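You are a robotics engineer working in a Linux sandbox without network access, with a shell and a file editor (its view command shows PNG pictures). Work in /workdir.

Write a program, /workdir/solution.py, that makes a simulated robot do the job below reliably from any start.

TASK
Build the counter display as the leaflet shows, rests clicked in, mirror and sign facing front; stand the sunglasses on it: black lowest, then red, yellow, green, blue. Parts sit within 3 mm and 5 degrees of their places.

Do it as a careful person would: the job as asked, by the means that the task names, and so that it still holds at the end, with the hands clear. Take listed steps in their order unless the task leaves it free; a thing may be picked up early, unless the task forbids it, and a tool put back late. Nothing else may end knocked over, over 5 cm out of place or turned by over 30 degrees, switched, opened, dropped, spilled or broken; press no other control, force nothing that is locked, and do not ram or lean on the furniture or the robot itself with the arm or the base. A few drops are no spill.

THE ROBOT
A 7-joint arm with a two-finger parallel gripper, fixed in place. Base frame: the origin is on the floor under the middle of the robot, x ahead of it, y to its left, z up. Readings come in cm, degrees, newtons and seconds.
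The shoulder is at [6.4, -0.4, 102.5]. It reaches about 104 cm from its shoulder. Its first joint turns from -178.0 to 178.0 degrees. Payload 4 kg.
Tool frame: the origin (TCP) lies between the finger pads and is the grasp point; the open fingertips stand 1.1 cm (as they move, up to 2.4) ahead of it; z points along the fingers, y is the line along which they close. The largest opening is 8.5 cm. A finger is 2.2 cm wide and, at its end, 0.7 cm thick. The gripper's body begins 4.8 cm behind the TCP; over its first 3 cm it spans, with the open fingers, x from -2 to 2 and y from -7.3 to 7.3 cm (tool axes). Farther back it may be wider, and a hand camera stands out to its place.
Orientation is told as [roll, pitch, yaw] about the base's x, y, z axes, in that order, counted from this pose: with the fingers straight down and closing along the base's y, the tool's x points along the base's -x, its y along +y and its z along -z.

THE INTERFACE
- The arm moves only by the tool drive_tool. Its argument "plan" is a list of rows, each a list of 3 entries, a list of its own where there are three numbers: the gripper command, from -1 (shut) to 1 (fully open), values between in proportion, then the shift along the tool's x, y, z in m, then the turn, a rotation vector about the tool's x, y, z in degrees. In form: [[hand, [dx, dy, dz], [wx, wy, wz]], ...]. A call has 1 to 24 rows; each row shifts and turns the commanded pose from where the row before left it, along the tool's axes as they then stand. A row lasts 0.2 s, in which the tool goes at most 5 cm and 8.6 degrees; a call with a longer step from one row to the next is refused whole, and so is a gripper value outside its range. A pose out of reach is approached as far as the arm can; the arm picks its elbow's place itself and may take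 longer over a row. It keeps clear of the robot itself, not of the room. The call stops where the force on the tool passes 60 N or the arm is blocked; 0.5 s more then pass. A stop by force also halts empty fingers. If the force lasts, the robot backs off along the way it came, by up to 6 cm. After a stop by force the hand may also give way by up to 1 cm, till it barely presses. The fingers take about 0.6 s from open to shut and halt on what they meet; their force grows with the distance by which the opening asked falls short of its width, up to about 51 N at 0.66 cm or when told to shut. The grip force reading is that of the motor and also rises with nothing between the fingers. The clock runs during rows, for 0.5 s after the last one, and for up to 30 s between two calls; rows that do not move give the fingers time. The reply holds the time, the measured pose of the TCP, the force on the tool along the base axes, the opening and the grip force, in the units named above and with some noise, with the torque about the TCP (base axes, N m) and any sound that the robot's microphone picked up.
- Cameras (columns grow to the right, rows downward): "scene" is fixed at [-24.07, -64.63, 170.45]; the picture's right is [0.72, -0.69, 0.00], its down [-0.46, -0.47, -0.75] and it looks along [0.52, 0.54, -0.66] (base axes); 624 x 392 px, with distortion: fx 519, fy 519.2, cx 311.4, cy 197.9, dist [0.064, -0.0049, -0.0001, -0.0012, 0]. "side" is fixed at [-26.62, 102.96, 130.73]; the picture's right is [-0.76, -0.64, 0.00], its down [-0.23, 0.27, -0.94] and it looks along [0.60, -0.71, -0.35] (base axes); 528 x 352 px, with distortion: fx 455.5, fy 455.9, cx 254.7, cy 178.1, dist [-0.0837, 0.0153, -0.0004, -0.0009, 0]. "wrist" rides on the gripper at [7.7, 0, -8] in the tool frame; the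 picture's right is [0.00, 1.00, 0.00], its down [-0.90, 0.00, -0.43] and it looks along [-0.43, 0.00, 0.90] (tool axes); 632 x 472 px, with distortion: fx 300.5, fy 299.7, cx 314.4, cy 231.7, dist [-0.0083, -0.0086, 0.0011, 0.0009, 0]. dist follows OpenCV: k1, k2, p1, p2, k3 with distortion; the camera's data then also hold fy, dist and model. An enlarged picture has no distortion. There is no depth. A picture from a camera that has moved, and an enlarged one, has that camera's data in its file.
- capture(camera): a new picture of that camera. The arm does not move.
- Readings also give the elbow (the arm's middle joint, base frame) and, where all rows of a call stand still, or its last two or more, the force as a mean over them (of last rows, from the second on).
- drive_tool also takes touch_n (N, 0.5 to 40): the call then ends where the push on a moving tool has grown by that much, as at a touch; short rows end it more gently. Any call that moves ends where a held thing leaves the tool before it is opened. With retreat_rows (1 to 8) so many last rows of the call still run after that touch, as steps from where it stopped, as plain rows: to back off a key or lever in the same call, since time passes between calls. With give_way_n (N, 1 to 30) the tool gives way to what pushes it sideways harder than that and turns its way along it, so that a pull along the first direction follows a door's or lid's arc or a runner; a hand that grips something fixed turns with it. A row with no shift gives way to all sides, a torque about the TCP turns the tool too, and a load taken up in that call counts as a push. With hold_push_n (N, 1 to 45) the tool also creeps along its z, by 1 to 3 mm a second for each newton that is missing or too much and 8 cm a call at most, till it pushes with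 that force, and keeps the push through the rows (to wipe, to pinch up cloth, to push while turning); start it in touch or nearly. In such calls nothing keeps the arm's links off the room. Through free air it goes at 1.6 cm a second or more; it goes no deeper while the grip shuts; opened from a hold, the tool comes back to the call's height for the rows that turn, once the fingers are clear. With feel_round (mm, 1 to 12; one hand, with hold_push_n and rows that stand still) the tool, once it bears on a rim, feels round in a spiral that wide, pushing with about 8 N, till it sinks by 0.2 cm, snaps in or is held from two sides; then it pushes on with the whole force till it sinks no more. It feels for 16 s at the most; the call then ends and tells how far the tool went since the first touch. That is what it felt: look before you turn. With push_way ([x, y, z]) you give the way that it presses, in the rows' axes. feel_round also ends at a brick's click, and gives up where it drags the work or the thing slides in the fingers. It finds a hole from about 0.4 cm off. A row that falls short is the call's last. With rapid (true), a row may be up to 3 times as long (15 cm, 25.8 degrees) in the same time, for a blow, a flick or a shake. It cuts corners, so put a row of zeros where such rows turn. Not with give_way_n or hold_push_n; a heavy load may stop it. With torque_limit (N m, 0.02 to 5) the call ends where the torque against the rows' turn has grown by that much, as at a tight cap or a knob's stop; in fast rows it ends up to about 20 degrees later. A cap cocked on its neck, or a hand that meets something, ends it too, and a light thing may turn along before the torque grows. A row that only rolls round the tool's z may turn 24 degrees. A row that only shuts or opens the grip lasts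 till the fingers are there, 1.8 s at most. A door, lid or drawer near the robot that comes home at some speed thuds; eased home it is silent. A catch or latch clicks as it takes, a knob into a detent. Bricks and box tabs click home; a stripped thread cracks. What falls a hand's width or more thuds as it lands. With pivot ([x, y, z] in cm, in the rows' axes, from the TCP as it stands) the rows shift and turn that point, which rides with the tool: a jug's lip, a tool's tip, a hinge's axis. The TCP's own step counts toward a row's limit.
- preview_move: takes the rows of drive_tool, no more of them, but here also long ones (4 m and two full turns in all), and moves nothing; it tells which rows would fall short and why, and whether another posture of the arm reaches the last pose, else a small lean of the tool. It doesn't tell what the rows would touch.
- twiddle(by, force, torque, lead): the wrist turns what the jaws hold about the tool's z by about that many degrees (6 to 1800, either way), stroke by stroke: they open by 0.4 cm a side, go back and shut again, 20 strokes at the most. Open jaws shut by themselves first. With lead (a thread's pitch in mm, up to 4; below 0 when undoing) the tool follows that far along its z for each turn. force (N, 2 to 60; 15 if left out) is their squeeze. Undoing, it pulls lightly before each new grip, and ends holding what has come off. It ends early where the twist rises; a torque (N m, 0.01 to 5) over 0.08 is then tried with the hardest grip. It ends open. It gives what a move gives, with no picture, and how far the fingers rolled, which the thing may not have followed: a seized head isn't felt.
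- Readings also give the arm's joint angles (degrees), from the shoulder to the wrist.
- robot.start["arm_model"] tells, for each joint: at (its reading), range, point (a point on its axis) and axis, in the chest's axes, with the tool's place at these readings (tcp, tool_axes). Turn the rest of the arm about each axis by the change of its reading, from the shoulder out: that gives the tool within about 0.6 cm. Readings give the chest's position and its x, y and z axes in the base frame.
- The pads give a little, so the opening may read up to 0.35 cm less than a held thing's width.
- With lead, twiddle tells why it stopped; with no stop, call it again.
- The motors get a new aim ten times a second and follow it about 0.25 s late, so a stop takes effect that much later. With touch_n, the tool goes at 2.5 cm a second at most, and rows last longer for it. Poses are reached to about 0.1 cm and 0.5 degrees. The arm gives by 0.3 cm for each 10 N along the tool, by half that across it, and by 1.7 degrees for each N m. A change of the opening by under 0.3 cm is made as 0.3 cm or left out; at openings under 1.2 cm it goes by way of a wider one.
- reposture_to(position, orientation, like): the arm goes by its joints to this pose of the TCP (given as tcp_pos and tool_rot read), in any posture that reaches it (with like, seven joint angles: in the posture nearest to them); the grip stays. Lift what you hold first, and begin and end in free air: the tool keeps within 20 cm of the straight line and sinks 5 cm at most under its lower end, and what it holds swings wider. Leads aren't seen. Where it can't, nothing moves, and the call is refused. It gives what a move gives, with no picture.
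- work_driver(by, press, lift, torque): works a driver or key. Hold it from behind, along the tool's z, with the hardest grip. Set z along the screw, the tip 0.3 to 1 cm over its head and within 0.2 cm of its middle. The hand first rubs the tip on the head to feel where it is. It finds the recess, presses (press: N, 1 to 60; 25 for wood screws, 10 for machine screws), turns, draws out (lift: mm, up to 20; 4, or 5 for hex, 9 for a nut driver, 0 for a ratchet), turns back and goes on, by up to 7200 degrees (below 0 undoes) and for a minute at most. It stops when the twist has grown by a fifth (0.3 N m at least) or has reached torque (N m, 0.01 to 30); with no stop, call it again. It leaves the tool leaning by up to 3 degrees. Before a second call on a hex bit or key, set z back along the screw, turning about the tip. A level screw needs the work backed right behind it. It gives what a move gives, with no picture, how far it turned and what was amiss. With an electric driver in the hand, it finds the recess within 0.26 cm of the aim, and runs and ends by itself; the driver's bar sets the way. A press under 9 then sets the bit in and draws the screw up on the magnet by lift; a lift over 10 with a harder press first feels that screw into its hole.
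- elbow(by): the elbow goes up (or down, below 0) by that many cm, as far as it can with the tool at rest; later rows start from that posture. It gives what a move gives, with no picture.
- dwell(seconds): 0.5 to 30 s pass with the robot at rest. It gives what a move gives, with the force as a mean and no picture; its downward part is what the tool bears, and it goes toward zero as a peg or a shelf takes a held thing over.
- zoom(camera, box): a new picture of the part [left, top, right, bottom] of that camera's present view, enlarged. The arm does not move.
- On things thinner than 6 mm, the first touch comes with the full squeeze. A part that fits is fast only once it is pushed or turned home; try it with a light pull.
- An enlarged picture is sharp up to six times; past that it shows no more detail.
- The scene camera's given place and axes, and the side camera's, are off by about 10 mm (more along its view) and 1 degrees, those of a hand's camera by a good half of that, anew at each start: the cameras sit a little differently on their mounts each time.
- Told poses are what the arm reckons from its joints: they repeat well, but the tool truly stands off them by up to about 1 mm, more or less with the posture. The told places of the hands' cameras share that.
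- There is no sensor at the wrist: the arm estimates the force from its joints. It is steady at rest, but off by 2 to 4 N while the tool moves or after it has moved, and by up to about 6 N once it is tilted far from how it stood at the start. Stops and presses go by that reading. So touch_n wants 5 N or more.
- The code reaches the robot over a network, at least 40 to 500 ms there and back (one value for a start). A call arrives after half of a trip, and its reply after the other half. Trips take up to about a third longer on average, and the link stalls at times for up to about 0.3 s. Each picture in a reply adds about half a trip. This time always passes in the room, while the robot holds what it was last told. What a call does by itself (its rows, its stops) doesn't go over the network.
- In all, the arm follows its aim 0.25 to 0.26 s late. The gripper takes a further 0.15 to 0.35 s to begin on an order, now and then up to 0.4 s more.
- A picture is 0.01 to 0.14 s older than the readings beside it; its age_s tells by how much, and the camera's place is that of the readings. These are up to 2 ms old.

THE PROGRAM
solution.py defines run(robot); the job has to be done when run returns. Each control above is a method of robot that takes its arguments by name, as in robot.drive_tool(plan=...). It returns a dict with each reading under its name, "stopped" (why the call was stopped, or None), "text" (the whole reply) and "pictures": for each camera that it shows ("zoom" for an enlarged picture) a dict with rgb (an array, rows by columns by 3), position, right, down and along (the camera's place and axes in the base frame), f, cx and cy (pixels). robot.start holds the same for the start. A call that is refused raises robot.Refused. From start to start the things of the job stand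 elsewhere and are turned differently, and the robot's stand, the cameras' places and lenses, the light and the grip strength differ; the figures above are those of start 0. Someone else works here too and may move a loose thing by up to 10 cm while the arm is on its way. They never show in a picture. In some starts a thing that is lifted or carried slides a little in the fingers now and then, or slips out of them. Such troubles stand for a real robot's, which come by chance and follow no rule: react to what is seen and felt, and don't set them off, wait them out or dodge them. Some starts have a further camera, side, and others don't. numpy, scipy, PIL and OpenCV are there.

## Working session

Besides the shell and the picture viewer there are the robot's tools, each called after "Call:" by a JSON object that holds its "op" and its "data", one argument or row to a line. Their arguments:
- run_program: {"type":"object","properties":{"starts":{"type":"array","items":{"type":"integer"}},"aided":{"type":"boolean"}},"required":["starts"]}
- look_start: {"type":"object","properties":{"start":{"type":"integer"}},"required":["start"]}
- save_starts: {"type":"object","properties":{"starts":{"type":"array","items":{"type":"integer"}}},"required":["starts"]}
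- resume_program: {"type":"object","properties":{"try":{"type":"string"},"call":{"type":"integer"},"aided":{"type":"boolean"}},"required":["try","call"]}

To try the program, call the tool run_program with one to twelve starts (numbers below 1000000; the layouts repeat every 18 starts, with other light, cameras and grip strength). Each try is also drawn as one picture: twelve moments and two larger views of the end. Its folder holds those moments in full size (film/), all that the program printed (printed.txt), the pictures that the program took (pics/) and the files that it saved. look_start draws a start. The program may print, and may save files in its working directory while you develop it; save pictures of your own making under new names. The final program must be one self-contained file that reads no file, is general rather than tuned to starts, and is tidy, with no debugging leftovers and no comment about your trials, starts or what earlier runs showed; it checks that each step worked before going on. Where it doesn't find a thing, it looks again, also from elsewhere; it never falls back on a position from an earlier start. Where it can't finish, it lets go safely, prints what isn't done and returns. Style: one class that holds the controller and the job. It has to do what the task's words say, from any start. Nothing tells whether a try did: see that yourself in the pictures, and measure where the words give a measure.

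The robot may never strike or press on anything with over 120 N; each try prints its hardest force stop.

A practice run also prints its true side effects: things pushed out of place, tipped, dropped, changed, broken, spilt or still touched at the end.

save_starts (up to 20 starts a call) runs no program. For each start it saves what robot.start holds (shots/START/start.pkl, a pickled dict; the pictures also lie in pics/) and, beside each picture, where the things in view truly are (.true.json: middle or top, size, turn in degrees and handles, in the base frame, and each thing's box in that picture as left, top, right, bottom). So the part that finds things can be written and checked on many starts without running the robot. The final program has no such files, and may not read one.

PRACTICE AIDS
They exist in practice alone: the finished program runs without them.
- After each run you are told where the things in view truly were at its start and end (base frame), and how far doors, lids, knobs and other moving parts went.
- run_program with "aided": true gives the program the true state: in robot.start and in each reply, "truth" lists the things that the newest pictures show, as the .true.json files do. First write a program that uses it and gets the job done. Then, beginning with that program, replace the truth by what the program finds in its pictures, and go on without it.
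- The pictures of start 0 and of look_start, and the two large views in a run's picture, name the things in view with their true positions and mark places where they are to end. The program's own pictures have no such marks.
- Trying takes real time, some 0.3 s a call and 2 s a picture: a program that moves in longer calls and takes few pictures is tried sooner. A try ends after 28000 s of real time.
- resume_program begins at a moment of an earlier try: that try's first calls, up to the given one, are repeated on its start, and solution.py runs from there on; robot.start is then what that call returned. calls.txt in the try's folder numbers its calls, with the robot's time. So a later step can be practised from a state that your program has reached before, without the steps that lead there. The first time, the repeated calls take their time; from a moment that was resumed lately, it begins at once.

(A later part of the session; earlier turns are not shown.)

```bash
cd /workdir && cat src/a_geo.py src/b_parts.py
```

```text
"""Builds the counter display and stands the sunglasses on it.

Lengths are in cm, angles in degrees, poses are 4x4 matrices. The frame of every part has x
toward the back of the display, y to the left and z up when the part is in its place.
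"""
import itertools
from types import SimpleNamespace as Record

import cv2
import numpy as np
from scipy.linalg import eigvalsh
from scipy.optimize import linprog
from scipy.spatial.transform import Rotation

# ---------------------------------------------------------------------------- geometry


def shift(x=0.0, y=0.0, z=0.0):
    pose = np.eye(4)
    pose[:3, 3] = x, y, z
    return pose


def spin(vector):
    """The pose that turns by a rotation vector given in radians."""
    pose = np.eye(4)
    pose[:3, :3] = cv2.Rodrigues(np.array(vector, float))[0]
    return pose


def turn(axis, degrees):
    return spin(np.eye(3)["xyz".index(axis)] * np.radians(degrees))


def about(point, motion):
    """The motion, carried out about a point instead of the origin."""
    return shift(*point) @ motion @ shift(*-np.array(point, float))


def inverse(pose):
    return np.linalg.inv(pose)


def apply(pose, points):
    return np.asarray(points, float) @ pose[:3, :3].T + pose[:3, 3]


def rotation_vector(pose):
    return Rotation.from_matrix(pose[:3, :3]).as_rotvec()


def levelled(pose):
    return shift(*pose[:3, 3]) @ turn("z", np.degrees(np.arctan2(pose[1, 0], pose[0, 0])))


def difference(a, b):
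    """Distance and angle between two poses."""
    angle = np.degrees(np.linalg.norm(rotation_vector(inverse(a) @ b)))
    return np.linalg.norm(a[:3, 3] - b[:3, 3]), angle


def boxes(*spans):
    """Boxes from (x0, x1, y0, y1, z0, z1), each as the matrix that maps the unit cube onto it."""
    result = np.tile(np.eye(4), (len(spans), 1, 1))
    for box, span in zip(result, spans):
        low, high = np.array(span[0::2], float), np.array(span[1::2], float)
        box[:3, :3] = np.diag(np.abs(high - low) / 2)
        box[:3, 3] = (high + low) / 2
    return result


def grown(solids, margin):
    result = solids.copy()
    result[:, :3, :3] *= 1 + margin / np.linalg.norm(solids[:, :3, :3], axis=1, keepdims=True)
    return result


def clearance(bodies, obstacles, limit=2.0):
    """For each set of boxes in bodies, its gap to the obstacles (negative inside), up to limit."""
    gaps = np.full(len(bodies), limit)
    centre, extent = bodies[..., :3, 3], np.abs(bodies[..., :3, :3]).sum(-1)
    middle, size = obstacles[:, :3, 3], np.abs(obstacles[:, :3, :3]).sum(-1)
    low, high = (centre - extent).min((0, 1)) - limit, (centre + extent).max((0, 1)) + limit
    near = ((middle + size > low) & (middle - size < high)).all(1)
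    obstacles, middle, size = obstacles[near], middle[near], size[near]
    apart = np.abs(centre[:, :, None] - middle) - extent[:, :, None] - size
    body, piece, other = np.nonzero((apart < limit).all(-1))
    if len(body):
        a, b = bodies[body, piece, :3].swapaxes(1, 2), obstacles[other, :3].swapaxes(1, 2)
        crossed = np.cross(a[:, :3, None], b[:, None, :3]).reshape(-1, 9, 3)
        axes = np.concatenate([a[:, :3], b[:, :3], crossed], 1)
        axes /= np.maximum(np.linalg.norm(axes, axis=2, keepdims=True), 1e-9)
        spans = np.abs(axes @ np.concatenate([a[:, :3], b[:, :3]], 1).swapaxes(1, 2)).sum(2)
        gap = np.abs((axes * (a[:, 3] - b[:, 3])[:, None]).sum(2)) - spans
        np.minimum.at(gaps, body, np.where(spans > 1e-3, gap, -np.inf).max(1))
    return gaps


def first_hit(starts, ends, solids, skin=0.03):
    """For straight lines, the share of each that lies before the first of the solid boxes."""
    half = np.linalg.norm(solids[:, :3, :3], axis=1)
    axes = solids[:, :3, :3] / half[:, None]
    origin = (np.atleast_2d(starts) - solids[:, None, :3, 3]) @ axes
    ray = (ends - starts) @ axes
    ray[np.abs(ray) < 1e-9] = 1e-9
    half = np.maximum(half - skin, 1e-3)[:, None]
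    first, second = (-half - origin) / ray, (half - origin) / ray
    enter, leave = np.minimum(first, second).max(2), np.maximum(first, second).min(2)
    return np.where((enter < leave) & (leave > 0), enter, np.inf).min(0, initial=np.inf)


def hidden(eye, points, solids, skin=0.03):
    return first_hit(eye, points, solids, skin) < 1


def beam(start, end, radius):
    """A box that joins two points."""
    way = end - start
    frame = shift(*start)
    frame[:3, :3] = Rotation.align_vectors([way], [(0, 0, 1)])[0].as_matrix()
    return frame @ boxes((-radius, radius, -radius, radius, -radius, np.linalg.norm(way) + radius))


# ---------------------------------------------------------------------------- the hand

DOWN = np.diag([-1.0, 1.0, -1.0, 1.0])


def tip_ahead(width):
    """How far the fingertips stand ahead of the TCP at this opening."""
    return np.sqrt(5.75 ** 2 - (width / 2 - 0.57) ** 2) - 3.32


def hand_boxes(width):
    """The hand at this opening, in the tool frame. The first four boxes are the fingers."""
    def link(start, end, radius, half_x):
        way = end - start
        length = np.linalg.norm(way)
        return (shift(0, *start) @ turn("x", np.degrees(np.arctan2(way[1], way[0])))
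                @ boxes((-half_x, half_x, -radius / 2, length + radius / 2, -radius, radius)))

    inner, tip = width / 2, tip_ahead(width)
    pivot = np.array([inner + 0.75, tip - 4.45])
    outer = pivot + (1.8, -0.65)
    swing = 0.8 * (1 - width / 8.5) - 0.13
    knuckle = np.array([3.06 + 3.18 * np.cos(swing), -8.37 + 3.18 * np.sin(swing)])
    finger = boxes((-1.1, 1.1, inner, inner + 0.7, tip - 3.75, tip),
                   (-1.1, 1.1, inner + 0.7, inner + 1.3, tip - 4.4, tip - 0.65))
    links = np.concatenate([link(pivot + (0.2, 0.7), outer, 0.55, 1.4),
                            link(outer, knuckle, 0.55, 1.2),
                            link(knuckle, np.array([3.06, -8.37]), 0.65, 1.2),
                            link(pivot, np.array([1.32, -7.77]), 0.55, 1.95)])
    body = boxes((-2, 2, -4.2, 4.2, -10.2, -4.8), (-3.75, 3.75, -3.75, 3.75, -14, -8.3),
                 (-5.4, -3.1, -1.5, 1.5, -12.2, -8.3), (3, 7.6, -4.8, 4.8, -16.4, -14.1),
                 (-4.6, 4.6, -4.6, 4.6, -36, -14), (3.7, 9.7, -1.4, 1.4, -11.7, -8.3))
    other = turn("z", 180)
    return np.concatenate([finger, other @ finger, links, other @ links, body])


def attitude(pose):
    """Splits a tool orientation into its lean from the vertical and its turn about it."""
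    axis = np.cross([0, 0, -1], pose[:3, 2])
    angle = np.arccos(np.clip(-pose[2, 2], -1, 1))
    lean = axis * angle / max(np.linalg.norm(axis), 1e-9)
    upright = spin(-lean) @ pose @ DOWN
    return lean, np.degrees(np.arctan2(upright[1, 0], upright[0, 0]))


def glide(start, end, shares, extra_turn=0):
    """Poses on the way between two poses; extra_turn adds whole turns about the vertical."""
    (lean, heading), (new_lean, new_heading) = attitude(start), attitude(end)
    swing = (new_heading - heading + 180) % 360 - 180 + 360 * extra_turn
    return [shift(*(start[:3, 3] + (end[:3, 3] - start[:3, 3]) * share))
            @ spin(lean + (new_lean - lean) * share) @ turn("z", heading + swing * share) @ DOWN
            for share in shares]


# ---------------------------------------------------------------------------- the kit

STEP_RUN, STEP_RISE = 4.8, 2.8
BASE_HEIGHT = 1.6
GLASSES_ORDER = ("black", "red", "yellow", "green", "blue")

# Ranges of brightness, redness and yellowness (see tones), counted from those of the tray.
TINTS = {"wood": [(-1.3, 0.7, -0.06, 0.12, -0.13, 0.35)],
         "teak": [(-1.3, 0.5, 0.04, 0.3, -0.2, 0.5)],
         "white": [(-0.8, 1.5, -0.1, 0.1, -0.55, -0.12)],
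         "white and teal": [(-1.5, 1.5, -2, 0.1, -0.7, -0.12)],
         "black": [(-4, -0.15, -0.14, 0.12, -0.55, -0.15), (-4, -1.15, -0.14, 0.12, -0.55, 0.05)],
         "red": [(-2, 1, 0.3, 4, -0.7, 0.3)], "yellow": [(-1.5, 1, -1.5, -0.1, 0.45, 4)],
         "green": [(-2, 1, -4, -0.25, -0.35, 0.42)], "blue": [(-2, 1, -0.6, 0.25, -4, -0.52)]}


def chain(points):
    points = np.array(points, float)
    return np.stack([points[:-1], points[1:]], 1)


def rectangle(x0, x1, y0, y1, z):
    return chain([(x0, y0, z), (x1, y0, z), (x1, y1, z), (x0, y1, z), (x0, y0, z)])


def box_edges(x0, x1, y0, y1, z0, z1):
    uprights = [((x, y, z0), (x, y, z1)) for x in (x0, x1) for y in (y0, y1)]
    return np.concatenate([rectangle(x0, x1, y0, y1, z0), rectangle(x0, x1, y0, y1, z1), uprights])


def plate_edges(outline, axis, half):
    """The edges of a plate with this outline, whose thickness runs along the given axis."""
    faces = [np.insert(np.array(outline, float), axis, depth, axis=1) for depth in (-half, half)]
    return np.concatenate([chain(face) for face in faces] + [np.stack(faces, 1)])


def mirrored(outline):
    """A closed outline from its half at positive y."""
    return outline + [(-y, z) for y, z in outline[::-1]] + outline[:1]


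def model(tint, solids, edges):
    return Record(solids=boxes(*solids), edges=np.concatenate(edges), tint=TINTS[tint])


def base_model():
    rim = [np.array([((-13.9, y, z), (13.9, y, z)), ((x, -8.9, z), (x, 8.9, z))])
           for x, y in ((-14.5, -9.5), (14.5, 9.5)) for z in (0, -BASE_HEIGHT)]
    slots = [rectangle(-8.66, 11.66, y - 0.44, y + 0.44, 0) for y in (-8.2, 8.2)]
    slots.append(rectangle(-13.69, -13.11, -7.18, 7.18, 0))
    return model("black", [(-14.5, 14.5, -9.5, 9.5, -BASE_HEIGHT, 0)], rim + slots)


def side_model():
    outline, solids = [(-9.4, 0), (-9.4, 1.1), (-13, 1.1)], [(-9.4, 10.6, -0.3, 0.3, 0, 1.2)]
    for step in range(5):
        x, z = -13 + STEP_RUN * step, 2.7 + STEP_RISE * step
        outline += [(x, z), (x + 1.6, z), (x + 1.6, z + 0.85), (x + 1.72, z + 0.97),
                    (x + 3.08, z + 0.97), (x + 3.2, z + 0.85), (x + 3.2, z), (x + STEP_RUN, z)]
        solids += [(x, 13, -0.3, 0.3, 1.1, z), (x + 1.6, x + 3.2, -0.3, 0.3, z - 0.1, z + 0.85)]
    outline += [(11, 18.6), (11.82, 18.6), (11.82, 16.2), (12.18, 16.2), (12.18, 18.6),
                (13, 18.6), (13, 1.1), (10.6, 1.1), (10.6, 0), (-9.4, 0)]
    solids.append((11, 13, -0.3, 0.3, 1.1, 18.6))
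    return model("white", solids, [plate_edges(outline, 1, 0.3)])


def shelf_model():
    board, lip = (-1.5, 1.5, -9.5, 9.5, 0, 0.9), (-1.5, -1.24, -7, 7, 0.9, 1.5)
    holes = [rectangle(-0.83, 0.83, y - 0.35, y + 0.35, 0.9) for y in (-8.2, 8.2)]
    holes.append(rectangle(-0.6, 0.4, -0.45, 0.45, 0.9))
    return model("teak", [board, lip], [box_edges(*board), rectangle(*lip[:4], 1.5)] + holes)


def rest_model():
    pieces = [(0.7, 1, -1.4, 1.4, 0, 4.2), (-1, 0.7, -0.6, 0.6, 0, 1.9),
              (-0.48, 0.48, -0.4, 0.4, -0.7, 0)]
    rounding = np.tile((0.018, -0.018), 3)
    return model("black", pieces, [box_edges(*piece + rounding) for piece in pieces])


def sign_model():
    plate = (-0.15, 0.15, -7, 7, 0, 3.4)
    return model("white and teal", [plate], [box_edges(*plate)])


def mirror_model():
    outline = mirrored([(7.82, 0), (7.82, 1.4), (8.58, 1.4), (8.58, 0), (9.5, 0), (9.5, 10.2),
                        (9.27, 10.77), (8.7, 11)])
    return model("black", [(-0.15, 0.15, -9.5, 9.5, 0, 11)], [plate_edges(outline, 0, 0.15)])


def glasses_model():
    outline = np.array(mirrored([
        (0, 3.5), (0.62, 3.35), (0.9, 2.2), (1.33, 0.85), (1.85, 0.26), (2.7, 0.03), (4.2, 0),
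        (5.45, 0.2), (6.0, 0.62), (6.3, 1.55), (6.45, 3.45), (6.8, 3.45), (6.8, 4.25),
        (6.4, 4.25), (6.1, 4.6), (5.1, 4.8), (3.3, 4.82), (1.5, 4.77), (0.9, 4.6), (0.65, 4.2),
        (0, 4.2)]))
    frame = plate_edges(outline, 0, 0.2)
    frame[..., 0] += 0.0135 * frame[..., 1] ** 2 - 0.35
    lenses = [(-0.5, -0.15, 1.1 * s, 3.8 * s, 0.2, 4.7) for s in (-1, 1)]
    lenses += [(-0.2, 0.15, 3.8 * s, 6.1 * s, 0.4, 4.6) for s in (-1, 1)]
    temples = [plate_edges([(x, y), (x + 0.22, y), (tip + 0.22, -0.37 * y), (tip, -0.37 * y), (x, y)], 2, 0.32)
               + (0, 0, 3.88) for x, y, tip in ((0.5, 6.7, 0.42), (0.58, -6.7, 0.76))]
    return model("black", lenses + [(0.52, 0.9, -6.6, 6.6, 3.58, 4.18)], [frame] + temples)


def tray_model():
    """The tray that the kit comes on, with its holders; the origin is under the base."""
    holders = [(-13.2, 12, y - 1.1, y + 1.1, 0, 1.15) for y in (-13.7, 13.7)]
    holders += [(13.4, 15.6, 20, 36, 0, 1.0), (13.4, 15.6, -39, -18, 0, 2.2)]
    sockets = []
    for x in range(-15, 10, 6):
        holders += [(x - 1.4, x + 1.4, -39.5, -36.5, 0, 0.9),
                    (x + 1.03, x + 1.3, -26.6, -23.8, 0, 4.2),
                    (x - 0.7, x + 1.03, -25.75, -24.65, 0, 1.8),
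                    (x - 1.0, x - 0.75, -31.2, -19.2, 0, 0.6)]
        sockets.append(rectangle(x - 0.55, x + 0.55, -38.48, -37.52, 0.9))
    pieces = holders + [(-17.5, 16.5, -40.4, 40.4, -0.9, 0)]
    return model("wood", pieces, [box_edges(*piece) for piece in pieces] + sockets)


def moved(shape, pose):
    """The shape as seen from a frame in which it has this pose."""
    return Record(solids=pose @ shape.solids, edges=apply(pose, shape.edges), tint=shape.tint)


BASE_SEAT = shift(0, 0, BASE_HEIGHT)
BASE, TRAY = moved(base_model(), BASE_SEAT), tray_model()

# The table, the leaflet that leans behind the tray, and the neighbouring work, in the tray's frame.
SURROUNDINGS = np.concatenate([
    boxes((-21, 40, -50, 50, -10, -0.9), (-25, 40, 45, 120, -10, 12), (-40, 40, -120, -52, -10, 30)),
    shift(17.1) @ turn("y", 14.6) @ boxes((0, 3, -5, 90, -1, 30))])


def grips(closing, width, point, depth, leans, cost=0.0):
    """Grips that close along an axis of the part. The fingers lean about that axis, and end at
    some depth past the point."""
    frames = [(lean, shift(*point) @ turn(closing, lean) @ turn("z", heading) @ DOWN)
              for lean in leans for heading in ((0, 180) if closing == "y" else (90, 270))]
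    return [Record(width=width, cost=cost + abs(lean) / 12, contact=apply(frame, (0, 0, depth / 2)),
                   pose=frame @ shift(0, 0, depth - tip_ahead(width))) for lean, frame in frames]


def watched(choices, ends):
    """Makes those grips dearer in which the hand's camera sees neither of the part's ends."""
    for grip in choices:
        x, _, z = apply(inverse(grip.pose), ends).T
        bearing = np.degrees(np.arctan2(7.7 - x, z + 8))
        grip.cost += 0 if ((bearing > -8) & (bearing < 29)).any() else 4
    return choices


def side_grips():
    return [grip for grip in grips("y", 0.6, (3.8, 0, 11.1), 3, (0, -10, -20)) if grip.pose[0, 0] < 0]


def shelf_grips():
    def corner(lean):
        return 1.1 * abs(np.sin(np.radians(lean)))

    places = (0, -2.5, 2.5, -5, 5)
    board = [grip for y in places for lean in range(-40, 41, 10)
             for grip in grips("x", 3, (0, y, 0.22 + corner(lean)), 0, [lean], abs(y) / 3)]
    lip = [grip for y in places for lean in (0, -10, 10)
           for grip in grips("x", 0.26, (-1.37, y, 0.98 + corner(lean)), 0, [lean], 7 + abs(y) / 2)]
    return watched(board + lip, [(0, -8.2, 0.9), (0, 8.2, 0.9)])


def rest_grips():
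    block = [grip for lean, z in ((0, 0.85), (-10, 0.95), (-20, 1.08), (-32, 1.25), (-45, 1.25),
                                  (-58, 1.0), (-72, 0.95), (-90, 0.95))
             for grip in grips("y", 1.2, (0.38 - 1.1 * np.cos(np.radians(lean)), 0, z), 0, [lean])]
    edges = grips("y", 2.8, (0.85, 0, 2.3), 0.9, (0, -20, 20, 35, 45, 55, 70, 90), 3)
    faces = grips("x", 0.3, (0.85, 0, 3.4), 0.6, (0, -30, 30, -45, 45, -60, 60, -90, 90), 5)
    return block + edges + faces


def plate_grips(half, height, places):
    return watched([grip for y in places
                    for grip in grips("x", 0.3, (0, y, height), 1.5, range(-48, 49, 12), abs(y) / 4)],
                   [(0, -half, height), (0, half, height)])


def glasses_grips():
    return [grip for y in (-3.6, 3.6) for grip in grips("x", 1.3, (0.25, y, 4.8), 2.1, (0, -10, 10))]


def kind(shape, grips, entry, caught, lift, homes=(), stances=(), spread=1.6, play=0, nose=0, sure=0.15,
         pick_tilts=(0,), place_tilts=(0,), slack=(0.05, 0.05, 0.03, 0.2, 0.2, 0.3)):
    """What there is to know of one kind of part.

    entry, caught: the heights over its seat at which it meets the seat, and is safely in it.
    lift: how far it is drawn up from where it was taken; spread: how much wider the fingers open.
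    homes: its places in the tray's holders; stances: the ways it can lie on a flat top.
    play: how far it tilts in its holder; nose: the height of the point that enters its seat first.
    sure: how well its edges of every direction have to show in a picture, compared with their mean.
    pick_tilts, place_tilts: the tilts toward the robot at which it may be taken and set in.
    slack: how far it can move in its seat.
    """
    return Record(**locals())


ROW = range(-15, 10, 6)
KINDS = {
    "side": kind(side_model(), side_grips(), entry=1.1, caught=0.8, lift=2.0, spread=2.0,
                 homes=[shift(-0.2, y, 0.1) for y in (13.7, -13.7)], slack=(0.1, 0.05, 0.03, 0.7, 0.1, 0.2)),
    "shelf": kind(shelf_model(), shelf_grips(), entry=1.0, caught=0.75, lift=1.6, sure=0.58,
                  stances=[np.eye(4)]),
    "rest": kind(rest_model(), rest_grips(), entry=0.7, caught=0.2, lift=1.6, sure=0.58,
                 homes=[shift(x, -38, 0.9) for x in ROW],
                 stances=[shift(-1.8, 0, 1) @ turn("y", 90), shift(1.8, 0, 1) @ turn("y", -90)]),
    "sign": kind(sign_model(), plate_grips(7, 3.4, (0, -2.5, 2.5, -5, 5)), entry=1.1, caught=0.85, lift=1.8,
                 homes=[shift(14.5, 28, 0.1)], spread=2.0, play=3, pick_tilts=(0, 3, 6, 9, 12),
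                 slack=(0.05, 0.15, 0.03, 0.2, 2, 0.3)),
    "mirror": kind(mirror_model(), plate_grips(9.5, 11, (0, -3, 3, -5.5, 5.5, -7.8, 7.8)), entry=3.8,
                   caught=0.9, lift=2.8, homes=[shift(14.5, -28.5, 0.1)], spread=2.0, play=2, nose=1.4,
                   pick_tilts=(0, 2, 4), place_tilts=(0, 2, 4, 7, 10, 13, 16, 19), slack=(0.05, 0.1, 0.03, 0.2, 1, 0.3)),
    "glasses": kind(glasses_model(), glasses_grips(), entry=1.9, caught=0.4, lift=2.6, play=6,
                    homes=[shift(x - 0.3, -25.2, 0) @ turn("y", 4) for x in ROW], pick_tilts=(2, 6),
                    place_tilts=(3, 9, 15, 19, 22, 25, 28), slack=(0.15, 0.3, 0.05, 0.5, 3, 1.5))}

# The places to fill, in the leaflet's order.
PLACES = ([("side", 0), ("side", 1)] + [(name, step) for name in ("shelf", "rest") for step in range(5)]
          + [("sign", 0), ("mirror", 0)] + [("glasses", step) for step in range(5)])
```

```bash
cd /workdir && cat src/c_vis.py
```

```text
# ---------------------------------------------------------------------------- vision

CELL = 0.25
CORNERS = np.array(list(itertools.product((-1, 1), (-1, 1), (-1, 1), [1])))
INNER = np.array(list(itertools.product((-0.6, 0, 0.6), repeat=3)))
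RIMS = np.linspace(*box_edges(-1, 1, -1, 1, -1, 1).swapaxes(0, 1), 9).reshape(-1, 3)


def camera_pose(picture):
    axes = np.array([picture["right"], picture["down"], picture["along"]]).T
    pose = shift(*picture["position"])
    pose[:3, :3] = Rotation.from_matrix(axes).as_matrix()
    return pose


def make_view(picture, camera, robot):
    """A pinhole picture, ready for measuring, with the boxes of the robot that may be in it."""
    told = camera_pose(picture)
    smooth = cv2.GaussianBlur(picture["rgb"].astype(np.float32), (0, 0), 0.8)
    lines = cv2.blur(smooth, (1, 5))
    grain = np.median(np.linalg.norm(lines[:, 2:] - lines[:, :-2], axis=2)) / 2
    return Record(rgb=picture["rgb"], smooth=smooth, grain=grain, told=told, pose=told @ camera.mount,
                  f=picture["f"], centre=np.array([picture["cx"], picture["cy"]]), robot=robot, camera=camera)


def tones(rgb):
    """Brightness, redness and yellowness as logarithms. Shadows hardly change the last two, and
    highlights on wood hardly change the redness."""
    red, green, blue = np.moveaxis(np.log(rgb + 6), -1, 0)
    return np.stack([(red + green + blue) / 3, red - 1.5 * green + 0.5 * blue, green - blue], -1)


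def likeness(rgb, tint, wood):
    """How well colours match a tint, from 0 to 1."""
    relative = tones(rgb) - wood
    inside = [np.minimum(relative - span[0::2], span[1::2] - relative) / (0.3, 0.04, 0.1) for span in tint]
    return np.clip(np.min(inside, -1).max(0) + 0.5, 0, 1)


def project(view, points):
    """Pixels and depths of points."""
    local = (points - view.pose[:3, 3]) @ view.pose[:3, :3]
    depth = np.maximum(local[..., 2], 0.1)
    return local[..., :2] / depth[..., None] * view.f + view.centre, depth


def in_picture(view, pixels, border=3):
    size = np.array(view.rgb.shape[1::-1])
    return ((pixels > border) & (pixels < size - 1 - border)).all(-1)


def sample(image, pixels):
    return cv2.remap(image, pixels.astype(np.float32), None, cv2.INTER_LINEAR,
                     borderMode=cv2.BORDER_REPLICATE)


def visible(view, points, solids):
    pixels, depth = project(view, points)
    seen = in_picture(view, pixels) & (depth > 3)
    seen[seen] = ~hidden(view.pose[:3, 3], points[seen], np.concatenate([solids, view.robot]))
    return seen


def edge_samples(view, shape, pose, solids, spacing=6):
    """Points on the visible edges of a shape, in its frame, with their edges' directions."""
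    ends, depth = project(view, apply(pose, shape.edges))
    length = np.linalg.norm(ends[:, 1] - ends[:, 0], axis=1)
    counts = np.where((length > 5) & (depth > 1).any(1), np.clip(length / spacing, 1, 250), 0)
    counts = counts.astype(int)
    edge = np.repeat(np.arange(len(counts)), counts)
    share = (np.arange(len(edge)) - np.repeat(np.cumsum(counts) - counts, counts) + 0.5)
    way = shape.edges[edge, 1] - shape.edges[edge, 0]
    points = shape.edges[edge, 0] + way * (share / counts[edge])[:, None]
    seen = visible(view, apply(pose, points), solids)
    return points[seen], way[seen] / np.linalg.norm(way[seen], axis=1, keepdims=True)


def edge_candidates(view, shape, pose, solids, reach):
    """For points on a shape's edges, the picture's edges within reach that border on its tint."""
    points, ways = edge_samples(view, shape, pose, solids)
    if not len(points):
        return None
    pixels, depth = project(view, apply(pose, points))
    along = project(view, apply(pose, points + 0.01 * ways))[0] - pixels
    along /= np.maximum(np.linalg.norm(along, axis=1, keepdims=True), 1e-9)
    across = along[:, ::-1] * (-1, 1)
    span = int(np.clip(reach * view.f / np.median(depth), 3, 70)) + 3
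    steps = np.arange(-span, span + 1)
    line = pixels[:, None] + steps[:, None] * across[:, None]
    profile = sum(sample(view.smooth, line + offset * along[:, None])
                  for offset in (-2.4, -1.2, 0, 1.2, 2.4)) / 5
    slope = np.linalg.norm(profile[:, 3:-1] - profile[:, 1:-3], axis=2) / 2
    before, here, after = slope[:, :-2], slope[:, 1:-1], slope[:, 2:]
    contrast = (here - 2 * view.grain) / (profile[:, 3:-3].mean(2) + 25)
    peak = (here > before) & (here >= after) & (contrast > 0.008)
    offsets = steps[3:-3] + 0.5 * (before - after) / np.minimum(before - 2 * here + after, -1e-9)
    strength = np.where(peak, np.clip(contrast / 0.08, 0.05, 1) ** 0.7, 0)
    if view.camera.wood is not None:
        match = likeness(profile, shape.tint, view.camera.wood)
        left, right = np.maximum(match[:, :-6], match[:, 1:-5]), np.maximum(match[:, 5:-1], match[:, 6:])
        eye, aside = view.pose[:3, 3], across @ view.pose[:3, :2].T * (2 * depth / view.f)[:, None]
        body = [hidden(eye, 2 * (apply(pose, points) + way) - eye, pose @ shape.solids, 0)[:, None]
                for way in (-aside, aside)]
        outline = np.where(body[0], left * (1 - 0.75 * right), right * (1 - 0.75 * left))
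        strength *= 0.04 + 0.96 * np.where(body[0] == body[1], np.maximum(left, right), outline)
    return Record(view=view, points=points, pixels=pixels, across=across, strength=strength,
                  offsets=np.where(peak, offsets, 0), scale=depth / view.f)


def edge_pull(found, pose, blur):
    """Normal equations for a small move of the shape (first six) and of the camera (last six),
    and for each edge point how well an edge of the picture bears it out."""
    view = found.view
    world = apply(pose, found.points)
    pixels, depth = project(view, world)
    miss = found.offsets - ((pixels - found.pixels) * found.across).sum(1)[:, None]
    sigma = np.maximum(blur / found.scale, 0.9)[:, None]
    share = found.strength * np.exp(-0.5 * (miss / sigma) ** 2)
    share /= share.sum(1, keepdims=True) + 0.12
    weight = share.sum(1)
    normal = np.c_[found.across, -((pixels - view.centre) * found.across).sum(1) / view.f]
    own = normal @ view.pose[:3, :3].T @ pose[:3, :3]
    local = (world - view.pose[:3, 3]) @ view.pose[:3, :3]
    slopes = np.c_[own, np.cross(found.points, own), -normal, -np.cross(local, normal)]
    trust = 0.15 / (0.05 ** 2 + found.scale ** 2 + blur ** 2)
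    pull = (share * miss).sum(1) * depth / view.f
    return slopes.T @ (slopes * (weight * trust)[:, None]), slopes.T @ (pull * trust), weight, own


def twist(vector):
    return shift(*vector[:3]) @ spin(vector[3:])


def untwist(pose):
    return np.r_[pose[:3, 3], rotation_vector(pose)]


def stiffness(play, frame=np.eye(4)):
    """The information matrix of a guess that may be off by so many cm and degrees, along and
    about the axes of a frame that is given in the guess's own."""
    back = inverse(frame)
    change = np.kron(np.eye(2), back[:3, :3])
    change[:3, 3:] = np.cross(back[:3, 3], back[:3, :3].T).T
    return change.T @ np.diag(1 / np.r_[play[:3], np.radians(play[3:])] ** 2) @ change


def level_stiffness(play, shape, pose):
    """The same, with the play counted along level axes through the middle of the shape."""
    middle = apply(pose, shape.edges.reshape(-1, 3)).mean(0)
    return stiffness(play, inverse(pose) @ shift(*middle))


def gather(views, shapes, pose, solids, reach):
    solids = np.concatenate([solids] + [pose @ shape.solids for shape in shapes])
    found = [edge_candidates(view, shape, pose, solids, reach) for view in views for shape in shapes]
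    return [item for item in found if item]


def fit(views, shapes, guess, prior, solids, reach=0.4):
    """The pose near the guess at which the shapes' edges lie on those of the pictures, with the
    share of visible edge that was found and the number of visible edge points."""
    pose = guess
    for distance in (reach, min(reach, max(reach / 2.5, 0.2)), 0.1):
        found = gather(views, shapes, pose, solids, distance)
        if not found:
            return Record(pose=guess, support=0.0, weakest=0.0, count=0)
        for blur in np.geomspace(distance / 2, distance / 5, 6):
            pulls = [edge_pull(item, pose, blur) for item in found]
            information = prior + sum(pull[0][:6, :6] for pull in pulls)
            push = sum(pull[1][:6] for pull in pulls) - prior @ untwist(inverse(guess) @ pose)
            pose = pose @ twist(np.linalg.solve(information, push))
    weights, normals = (np.concatenate([pull[index] for pull in pulls]) for index in (2, 3))
    normals /= np.linalg.norm(normals, axis=1, keepdims=True)
    weakest = eigvalsh(normals.T * weights @ normals + 2 * weights.mean() * np.eye(3),
                       normals.T @ normals + 2 * np.eye(3))[0]
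    return Record(pose=pose, support=weights.mean(), weakest=weakest, count=len(weights))


def best_of(finds):
    return max(finds, key=lambda found: found.support + found.weakest)


def hunt(views, shape, pose, prior, solids, tries=30):
    """The best of many fits that begin anywhere within the prior's play round a pose."""
    draws = np.random.default_rng(0).multivariate_normal(np.zeros(6), np.linalg.inv(prior), tries)
    return best_of(fit(views, [shape], pose @ twist(draw), prior, solids, 0.8) for draw in draws)


def calibrate(views, shapes, guess, solids, mount, reaches, rise):
    """Finds the camera's true seat on the hand, and the pose of level shapes whose height is
    known to within rise, from several views."""
    pose, pulls = guess, []
    prior = np.diag(1 / np.r_[5, 5, rise, np.radians([0.01, 0.01, 5]), [0.4] * 3, np.radians([0.6] * 3)] ** 2)
    for distance in reaches:
        for view in views:
            view.pose = view.told @ mount
        found = gather(views, shapes, pose, solids, distance)
        for blur in np.geomspace(distance / 2, distance / 5, 6):
            pulls = [edge_pull(item, pose, blur) for item in found]
            offset = np.r_[untwist(inverse(guess) @ pose), untwist(mount)]
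            step = np.linalg.solve(prior + sum(pull[0] for pull in pulls),
                                   sum(pull[1] for pull in pulls) - prior @ offset)
            pose, mount = pose @ twist(step[:6]), mount @ twist(step[6:])
            for view in views:
                view.pose = view.told @ mount
    return pose, mount, np.concatenate([pull[2] for pull in pulls] + [[0]]).mean()


def on_plane(view, pixels, height):
    """Where the rays through these pixels meet the level plane at this height."""
    rays = np.c_[(pixels - view.centre) / view.f, np.ones(len(pixels))] @ view.pose[:3, :3].T
    eye = view.pose[:3, 3]
    return eye + rays * ((height - eye[2]) / np.minimum(rays[:, 2], -0.05))[:, None]


def base_guesses(view):
    """Poses of the dark, colourless rectangles in a view that have the base's proportions."""
    bright, _, yellow = np.moveaxis(tones(cv2.GaussianBlur(view.smooth, (0, 0), 1.5)), -1, 0)
    eye, guesses = view.pose[:3, 3], []
    for darker, paler in itertools.product((0.35, 0.6, 0.85), (0.12, 0.25)):
        mask = (bright < np.percentile(bright, 70) - darker) & (yellow < np.percentile(yellow, 90) - paler)
        mask = cv2.morphologyEx(mask.astype(np.uint8), cv2.MORPH_OPEN, np.ones((5, 5), np.uint8))
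        for contour in cv2.findContours(mask, cv2.RETR_EXTERNAL, cv2.CHAIN_APPROX_NONE)[0]:
            pixels = contour[:, 0].astype(float)
            if cv2.contourArea(contour) < 3000 or not in_picture(view, pixels).all():
                continue
            flat = on_plane(view, pixels, eye[2] - 50)[:, :2].astype(np.float32)
            middle, size, angle = cv2.minAreaRect(flat)
            if not 1.35 < max(size) / min(size) < 1.75 or cv2.contourArea(flat) < 0.8 * np.prod(size):
                continue
            angle = (angle + (90 if size[0] < size[1] else 0) + 90) % 180 - 90
            centre = eye + (np.r_[middle, eye[2] - 50] - eye) * np.sqrt(29 * 19 / np.prod(size))
            guesses.append(shift(*centre) @ turn("z", angle))
    return guesses


def plan_view(views, frame, height, tint, solids):
    """A map of how well the level plane at this height in the frame matches the tint, leaving out
    what the solids hide or cover. Gives the map, the weights and the place of each cell."""
    cells = np.stack(np.meshgrid(np.arange(-26, 22, CELL), np.arange(-52, 52, CELL), [height],
                                 indexing="ij"), -1)[:, :, 0]
    total, weight = np.zeros((2,) + cells.shape[:2], np.float32)
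    for view in views:
        pixels, depth = project(view, apply(frame, cells))
        free = np.ones(view.rgb.shape[:2], np.float32)
        for corners in np.concatenate([solids, view.robot])[:, :3] @ CORNERS.T:
            outline, distance = project(view, corners.T)
            if distance.min() > 1:
                cv2.fillConvexPoly(free, cv2.convexHull(outline.round().astype(np.int32)), 0)
        seen = sample(free, pixels) * in_picture(view, pixels) * (view.f / depth) ** 2
        total += seen * likeness(sample(view.smooth, pixels), tint, view.camera.wood)
        weight += seen
    return total / np.maximum(weight, 1e-6), weight > 0, cells


def flat_guesses(views, frame, shape, stances, solids, limit):
    """Poses at which a part that lies on the frame's floor would fill a patch of its tint."""
    peaks = []
    for stance in stances:
        corners = (stance @ shape.solids)[:, :3] @ CORNERS.T
        match, seen, cells = plan_view(views, frame, 0.55 * corners[:, 2].max(), shape.tint, solids)
        match = np.where(seen, match, 0.25).astype(np.float32)
        radius = np.linalg.norm(corners[:, :2], axis=1).max()
        half = int(radius / CELL) + 4
        best, angles = np.zeros_like(match), np.zeros_like(match)
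        for angle in np.linspace(0, 360, 4 * int(2.5 * radius + 2), endpoint=False):
            inside = np.zeros((2 * half + 1,) * 2, np.uint8)
            for box in turn("z", angle)[:2, :3] @ corners:
                outline = (16 * (box.T[:, ::-1] / CELL + half)).astype(np.int32)
                cv2.fillConvexPoly(inside, cv2.convexHull(outline), 1, shift=4)
            ring = cv2.dilate(inside, np.ones((5, 5), np.uint8)) - inside
            score = cv2.filter2D(match, -1, inside / inside.sum() - 0.6 * ring / ring.sum())
            angles[score > best] = angle
            best = np.maximum(best, score)
        top = (best == cv2.dilate(best, np.ones((9, 9), np.uint8))) & (best > 0.3)
        peaks += [(best[cell], frame @ shift(*cells[cell][:2], 0) @ turn("z", angles[cell]), stance)
                  for cell in zip(*np.nonzero(top))]
    peaks.sort(key=lambda peak: -peak[0])
    return [[spot @ turn("z", flip) @ stance for flip in (0, 180)] for _, spot, stance in peaks[:limit]]


def colours_at(view, points):
    return sample(view.smooth, project(view, points)[0][None])[0] if len(points) else np.zeros((0, 3))


def tint_at(view, points, tint):
    return likeness(colours_at(view, points), tint, view.camera.wood)


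def agreement(view, pans, things, solids_without):
    """For each small turn of the camera, how well the things show their tints where they should."""
    scores = np.zeros(len(pans))
    for thing in things:
        points = np.concatenate([apply(thing.pose @ box, RIMS) for box in grown(thing.shape.solids, -0.3)])
        points = points[visible(view, points, solids_without(thing))]
        if len(points) > 20:
            local = apply(inverse(view.pose), points)
            turned = apply(view.pose, (local @ np.array(pans)[:, :3, :3]).reshape(-1, 3))
            pixels = project(view, turned)[0].reshape(len(pans), -1, 2)
            scores += likeness(sample(view.smooth, pixels), thing.shape.tint, view.camera.wood).mean(1)
    return scores


def laid_down(shape, pose, solids, ceiling):
    """The pose in which a shape comes to lie on those of the solids that stay under the ceiling."""
    points = np.concatenate([apply(pose @ box, RIMS) for box in grown(shape.solids, -0.1)])
    middle = points.mean(0)
    starts = np.c_[points[:, :2], np.full(len(points), ceiling)]
    depths = 10 * first_hit(starts, starts - (0, 0, 10), solids, 0)
    borne = (depths > 0) & (depths < 10)
    result = linprog([1, 0, 0], -np.c_[np.ones(len(points)), (points - middle)[:, :2]][borne],
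                     (points[:, 2] - 0.1 - ceiling + depths)[borne], bounds=[(-3, 3), (-0.6, 0.6), (-0.6, 0.6)])
    rise, along_x, along_y = result.x if result.success else (0, 0, 0)
    return shift(0, 0, rise) @ about(middle, spin(np.arctan([along_y, -along_x, 0]))) @ pose


def filling(views, shape, pose, solids):
    """How well the pictures show the shape's tint where its body would be."""
    points = np.concatenate([apply(pose @ box, INNER) for box in shape.solids])
    bulk = np.repeat(np.abs(np.linalg.det(shape.solids)), len(INNER))
    total = weight = 0.0
    for view in views:
        seen = visible(view, points, solids)
        total += tint_at(view, points[seen], shape.tint) @ bulk[seen]
        weight += bulk[seen].sum()
    return total / max(weight, 1e-9)
```

```bash
cd /workdir && cat src/d_ctl.py
```

```text
# ---------------------------------------------------------------------------- the job


class DisplayBuilder:
    """Drives the arm, keeps track of the parts by sight, and builds the display."""

    def __init__(self, robot):
        self.robot = robot
        self.heard = ""
        self.read(robot.start)
        self.opening = self.width
        self.arm = robot.start["arm_model"]
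        self.chest = shift(*robot.start["chest position"])
        self.chest[:3, :3] = np.array(robot.start["chest axes"]).T
        points = apply(self.chest, self.arm["point"])
        self.shoulder = np.r_[points[0, :2], points[1, 2]]
        self.upper_arm = np.linalg.norm(points[3] - points[1])
        self.forearm = np.linalg.norm(points[5] - points[3])
        self.hand_length = np.linalg.norm(apply(self.chest, self.arm["tcp"]) - points[5])
        self.cameras = {name: Record(name=name, told=camera_pose(picture), mount=np.eye(4), wood=None,
                                     f=picture["f"], centre=np.array([picture["cx"], picture["cy"]]),
                                     size=np.array(picture["rgb"].shape[1::-1]))
                        for name, picture in robot.start["pictures"].items()}
        self.wrist = self.cameras.pop("wrist")
        self.wrist_seat = inverse(self.tool) @ self.wrist.told
        self.tray, self.base = Record(shape=TRAY, pose=None), Record(shape=BASE, pose=None)
        self.room = np.zeros((0, 4, 4))
        self.parts = []
        for name, number in PLACES:
            colour = GLASSES_ORDER[number] if name == "glasses" else None
            shape = Record(**vars(KINDS[name].shape))
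            shape.tint = TINTS.get(colour, shape.tint)
            self.parts.append(Record(name=name, colour=colour, kind=KINDS[name], shape=shape,
                                     pose=None, place=None, clicked=False, failed=[]))
        self.held = None
        self.built = {}
        self.doubt = None

    # ------------------------------------------------------------------------ the arm

    def read(self, reply):
        """Takes over the readings of a reply. Out of contact, the tool is where it is aimed."""
        self.tool = shift(*reply["tcp_pos"])
        self.tool[:3, :3] = Rotation.from_euler("xyz", reply["tool_rot"], degrees=True).as_matrix()
        self.aim = self.tool = self.tool @ DOWN
        self.width = reply["width"]
        self.force = np.array(reply["force"])
        self.joints = np.array(reply["joint angles"])
        self.elbow = np.array(reply["elbow"])
        self.stopped = reply.get("stopped")
        lines = reply.get("text", "").splitlines()
        self.fell_short = any(line.startswith("out of reach") for line in lines)
        self.heard += " ".join(line for line in lines if line.startswith("heard"))

    def posture(self, poses):
        """For tool poses, with the elbow up: the room left before the arm's limits (negative
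        where it can't get there), the wrist's bend and the last joint's angle."""
        poses = np.array(poses)
        way = poses[:, :3, 2]
        span = poses[:, :3, 3] - self.hand_length * way - self.shoulder
        length = np.linalg.norm(span, axis=1, keepdims=True)
        ahead = span / length
        up = (0, 0, 1) - ahead * ahead[:, 2:]
        up /= np.linalg.norm(up, axis=1, keepdims=True)
        near = (length ** 2 + self.upper_arm ** 2 - self.forearm ** 2) / (2 * length)
        elbow = near * ahead + np.sqrt(np.maximum(self.upper_arm ** 2 - near ** 2, 0)) * up
        forward = (elbow * span)[:, :2].sum(1) / np.linalg.norm(span[:, :2], axis=1)
        forearm = span - elbow
        forearm /= np.linalg.norm(forearm, axis=1, keepdims=True)
        bend = np.degrees(np.arccos(np.clip((forearm * way).sum(1), -1, 1)))
        roll = np.degrees(np.arctan2((forearm * poses[:, :3, 1]).sum(1),
                                     (forearm * poses[:, :3, 0]).sum(1)))
        room = np.min([self.upper_arm + self.forearm - 0.7 - length[:, 0], length[:, 0] - 27,
                       (112 - bend) / 2, (bend - 12) / 2, forward - 3], axis=0)
        return room, bend, roll

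    def eased(self, pose):
        """The pose, leaned about the TCP just enough to be in reach."""
        if self.posture([pose])[0][0] >= 0:
            return pose
        out = pose[:3, 3] - self.shoulder
        axis = np.cross(out, (0, 0, 1)) / np.linalg.norm(out[:2])
        angles = np.radians(sorted(np.arange(-40, 60, 0.5), key=abs))
        poses = np.tile(pose, (len(angles), 1, 1))
        poses[:, :3, :3] = Rotation.from_rotvec(angles[:, None] * axis).as_matrix() @ pose[:3, :3]
        return poses[np.argmax(np.minimum(self.posture(poses)[0], 0))]

    def run_rows(self, poses, **guards):
        """Leads the tool through the poses, one row each. Tells whether it went all the way."""
        grip = float(np.clip(self.opening / 4.25 - 1, -1, 1))
        poses = list(poses) + [poses[-1]]
        for first in range(0, len(poses), 24):
            batch = poses[first:first + 24]
            steps = [inverse(a) @ b for a, b in zip([self.aim] + batch, batch)]
            plan = [[grip, (step[:3, 3] / 100).tolist(), np.degrees(rotation_vector(step)).tolist()]
                    for step in steps]
            self.read(self.robot.drive_tool(plan=plan, **guards))
            if self.stopped or self.fell_short:
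                return False
            if first + 24 < len(poses):
                self.aim = batch[-1]
        return True

    def follow(self, path, pace=4.0, **guards):
        """Goes along a path of poses at this pace (cm a row), starting and ending gently."""
        path = [self.aim] + list(path)
        costs = [max(distance, angle / 1.8) for distance, angle in map(difference, path, path[1:])]
        marks = np.r_[0, np.cumsum(costs)]
        stops, done = [], 0.0
        while done < marks[-1] - 1e-6 or not stops:
            done = min(marks[-1], done + min(pace, 1.2 + done, 0.8 + (marks[-1] - done) / 2))
            stops.append(done)
        poses = []
        for stop in stops:
            index = int(np.clip(np.searchsorted(marks, stop) - 1, 0, len(costs) - 1))
            share = (stop - marks[index]) / costs[index] if costs[index] > 1e-9 else 1.0
            start, end = path[index], path[index + 1]
            pose = start @ spin(rotation_vector(inverse(start) @ end) * share)
            pose[:3, 3] = start[:3, 3] + (end[:3, 3] - start[:3, 3]) * share
            poses.append(pose)
        return self.run_rows(poses, **guards)

    def settle(self, pose):
        """Takes out what is left between the tool and a pose that it has been sent to."""
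        for _ in range(2):
            distance, angle = difference(self.tool, pose)
            if distance < 0.07 and angle < 0.3:
                break
            self.follow([pose], pace=1.0)

    def set_opening(self, opening):
        aim, self.opening = self.aim, opening
        if self.run_rows([aim]):
            self.aim = aim

    def joints_for(self, pose):
        """Joint angles that put the tool at this pose with the elbow up."""
        span = pose[:3, 3] - self.hand_length * pose[:3, 2] - self.shoulder
        _, bend, roll = self.posture([pose])
        length, a, b = np.linalg.norm(span), self.upper_arm, self.forearm
        lift = np.arccos(span[2] / length) - np.arccos((a * a + length ** 2 - b * b) / (2 * a * length))
        fold = np.pi - np.arccos((a * a + b * b - length ** 2) / (2 * a * b))
        return np.array([np.degrees(np.arctan2(span[1], span[0])), np.degrees(lift), 0,
                         np.degrees(fold), 0, bend[0], np.clip(roll[0], -170, 170)])

    def straighten(self, pose):
        """Goes to an upright pose in free air with the elbow up and the wrist unwound."""
        angles = Rotation.from_matrix((pose @ DOWN)[:3, :3]).as_euler("xyz", degrees=True)
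        try:
            self.read(self.robot.reposture_to(position=pose[:3, 3].tolist(), orientation=angles.tolist(),
                                              like=self.joints_for(pose).tolist()))
        except self.robot.Refused:
            self.travel(pose)

    def raise_elbow(self):
        """The elbow sags to one side as the hand turns; this brings it back up."""
        sag = self.shoulder[2] + self.upper_arm * np.cos(np.radians(self.joints_for(self.tool)[1])) - self.elbow[2]
        if sag > 2.5:
            self.read(self.robot.elbow(by=float(sag)))

    def lift(self, height, **guards):
        return self.follow([self.eased(shift(0, 0, height) @ self.aim)], **guards)

    def unload(self, free):
        """Backs off until the tool bears no more than it did in free air."""
        for _ in range(4):
            load = self.force[2] - free[2]
            if load < 3.5:
                break
            self.lift((load - 1) / 24, pace=0.5)

    # ------------------------------------------------------------------------ the room

    def pose_of(self, thing):
        """A thing's pose is kept in the tool's frame while it is held."""
        return self.tool @ thing.pose if thing is self.held else thing.pose

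    def put(self, thing, pose):
        thing.pose = inverse(self.tool) @ pose if thing is self.held else pose

    def things(self, *without):
        """All things whose place is known, but for some."""
        return [thing for thing in [self.tray, self.base] + self.parts
                if thing.pose is not None and all(thing is not other for other in without)]

    def solids(self, *without):
        return np.concatenate([self.room] + [self.pose_of(thing) @ thing.shape.solids
                                             for thing in self.things(*without)])

    def gaps(self, poses, limit=2.0):
        """How far the hand, and what it holds, would be from everything else at these poses."""
        body = hand_boxes(max(self.width, self.opening))
        if self.held:
            body = np.concatenate([body, self.held.pose @ self.held.shape.solids])
        return clearance(np.array(poses)[:, None] @ body, self.solids(self.held), limit)

    def route(self, goal, height, back):
        """A path to the goal: up to a height, drawn back toward the robot, across, and down."""
        corners = [self.aim]
        for pose in (self.aim, goal):
            if height or back:
                corners.append(shift(-back, 0, max(height - pose[2, 3], 0)) @ pose)
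        corners.append(goal)
        best = None
        for extra in (0, 1, -1):
            path = []
            for index, (start, end) in enumerate(zip(corners, corners[1:])):
                turns = extra if index == len(corners) // 2 - 1 else 0
                distance, angle = difference(start, end)
                count = int(max(distance / 1.5, (angle + 360 * abs(turns)) / 5)) + 1
                path += glide(start, end, np.arange(1, count + 1) / count, turns)
            path = [self.eased(pose) for pose in path[:-1]] + [goal]
            roll = np.unwrap(np.r_[self.joints[6], self.posture([self.aim] + path)[2]], period=360)[1:]
            strain = np.abs(np.diff(roll)).sum() + 3 * max(abs(roll[-1]) - 165, 0)
            strain += 1000 * (np.abs(roll[1:]).max() > max(200, abs(roll[0]) + 5))
            if best is None or strain < best[0]:
                best = strain, path
            if strain < 120:
                break
        return best[1]

    def travel(self, goal):
        """Goes to the goal by the shortest of some routes that keeps clear of the room."""
        ends = self.gaps([self.aim, goal])
        floor = (goal if self.tray.pose is None else self.tray.pose)[2, 3]
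        low = max(self.aim[2, 3], goal[2, 3])
        choices = [(0, 0)] + sorted(((max(low, floor + 10) + rise, back) for rise in (0, 4, 9, 15, 22, 30)
                                     for back in (0, 6, 14)), key=lambda choice: choice[0] + 0.7 * choice[1])
        best = None
        for height, back in choices:
            path = self.route(goal, height, back)
            points = np.array(path)[:, :3, 3]
            wanted = np.minimum(ends[0] + 0.15 * np.linalg.norm(points - self.aim[:3, 3], axis=1),
                                ends[1] + 0.15 * np.linalg.norm(points - goal[:3, 3], axis=1))
            spare = (self.gaps(path) - np.minimum(wanted - 0.15, 1.8)).min()
            spare = min(spare, self.posture(path)[0].min() + 0.5)
            if best is None or spare > best[0]:
                best = spare, path
            if spare >= 0:
                break
        arrived = self.follow(best[1])
        if arrived and ends[1] > 1:
            self.raise_elbow()
        if arrived and max(np.divide(difference(self.tool, goal), (0.3, 1.0))) > 1:
            arrived = self.follow([goal])
        return arrived

    # ------------------------------------------------------------------------ looking

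    def look(self, points=None, margin=1.0, camera=None):
        """A picture, from the hand's camera if no other is named, enlarged to these points."""
        camera = camera or self.wrist
        body = self.tool @ grown(hand_boxes(self.width), 0.15)
        if camera is self.wrist:
            place, body = self.tool @ self.wrist_seat, body[:13]
        else:
            joints = [self.shoulder - (0, 0, 30), self.shoulder, self.elbow,
                      apply(self.tool, (0, 0, -self.hand_length))]
            place = camera.told
            body = np.concatenate([body] + [beam(*ends, 5.5) for ends in zip(joints, joints[1:])])
        size = camera.size
        low, extent = np.zeros(2), size.astype(float)
        if points is not None:
            pixels, depth = project(Record(pose=place @ camera.mount, **vars(camera)), np.reshape(points, (-1, 3)))
            border = (margin * camera.f / depth)[:, None]
            first = np.clip((pixels - border).min(0), 0, size)
            last = np.clip((pixels + border).max(0), 0, size)
            extent = size * np.clip(((last - first) / size).max(), 0.18, 1)
            low = np.clip((first + last - extent) / 2, 0, size - extent)
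        box = np.r_[low, low + extent].round().astype(int).tolist()
        return make_view(self.robot.zoom(camera=camera.name, box=box)["pictures"]["zoom"], camera, body)
```

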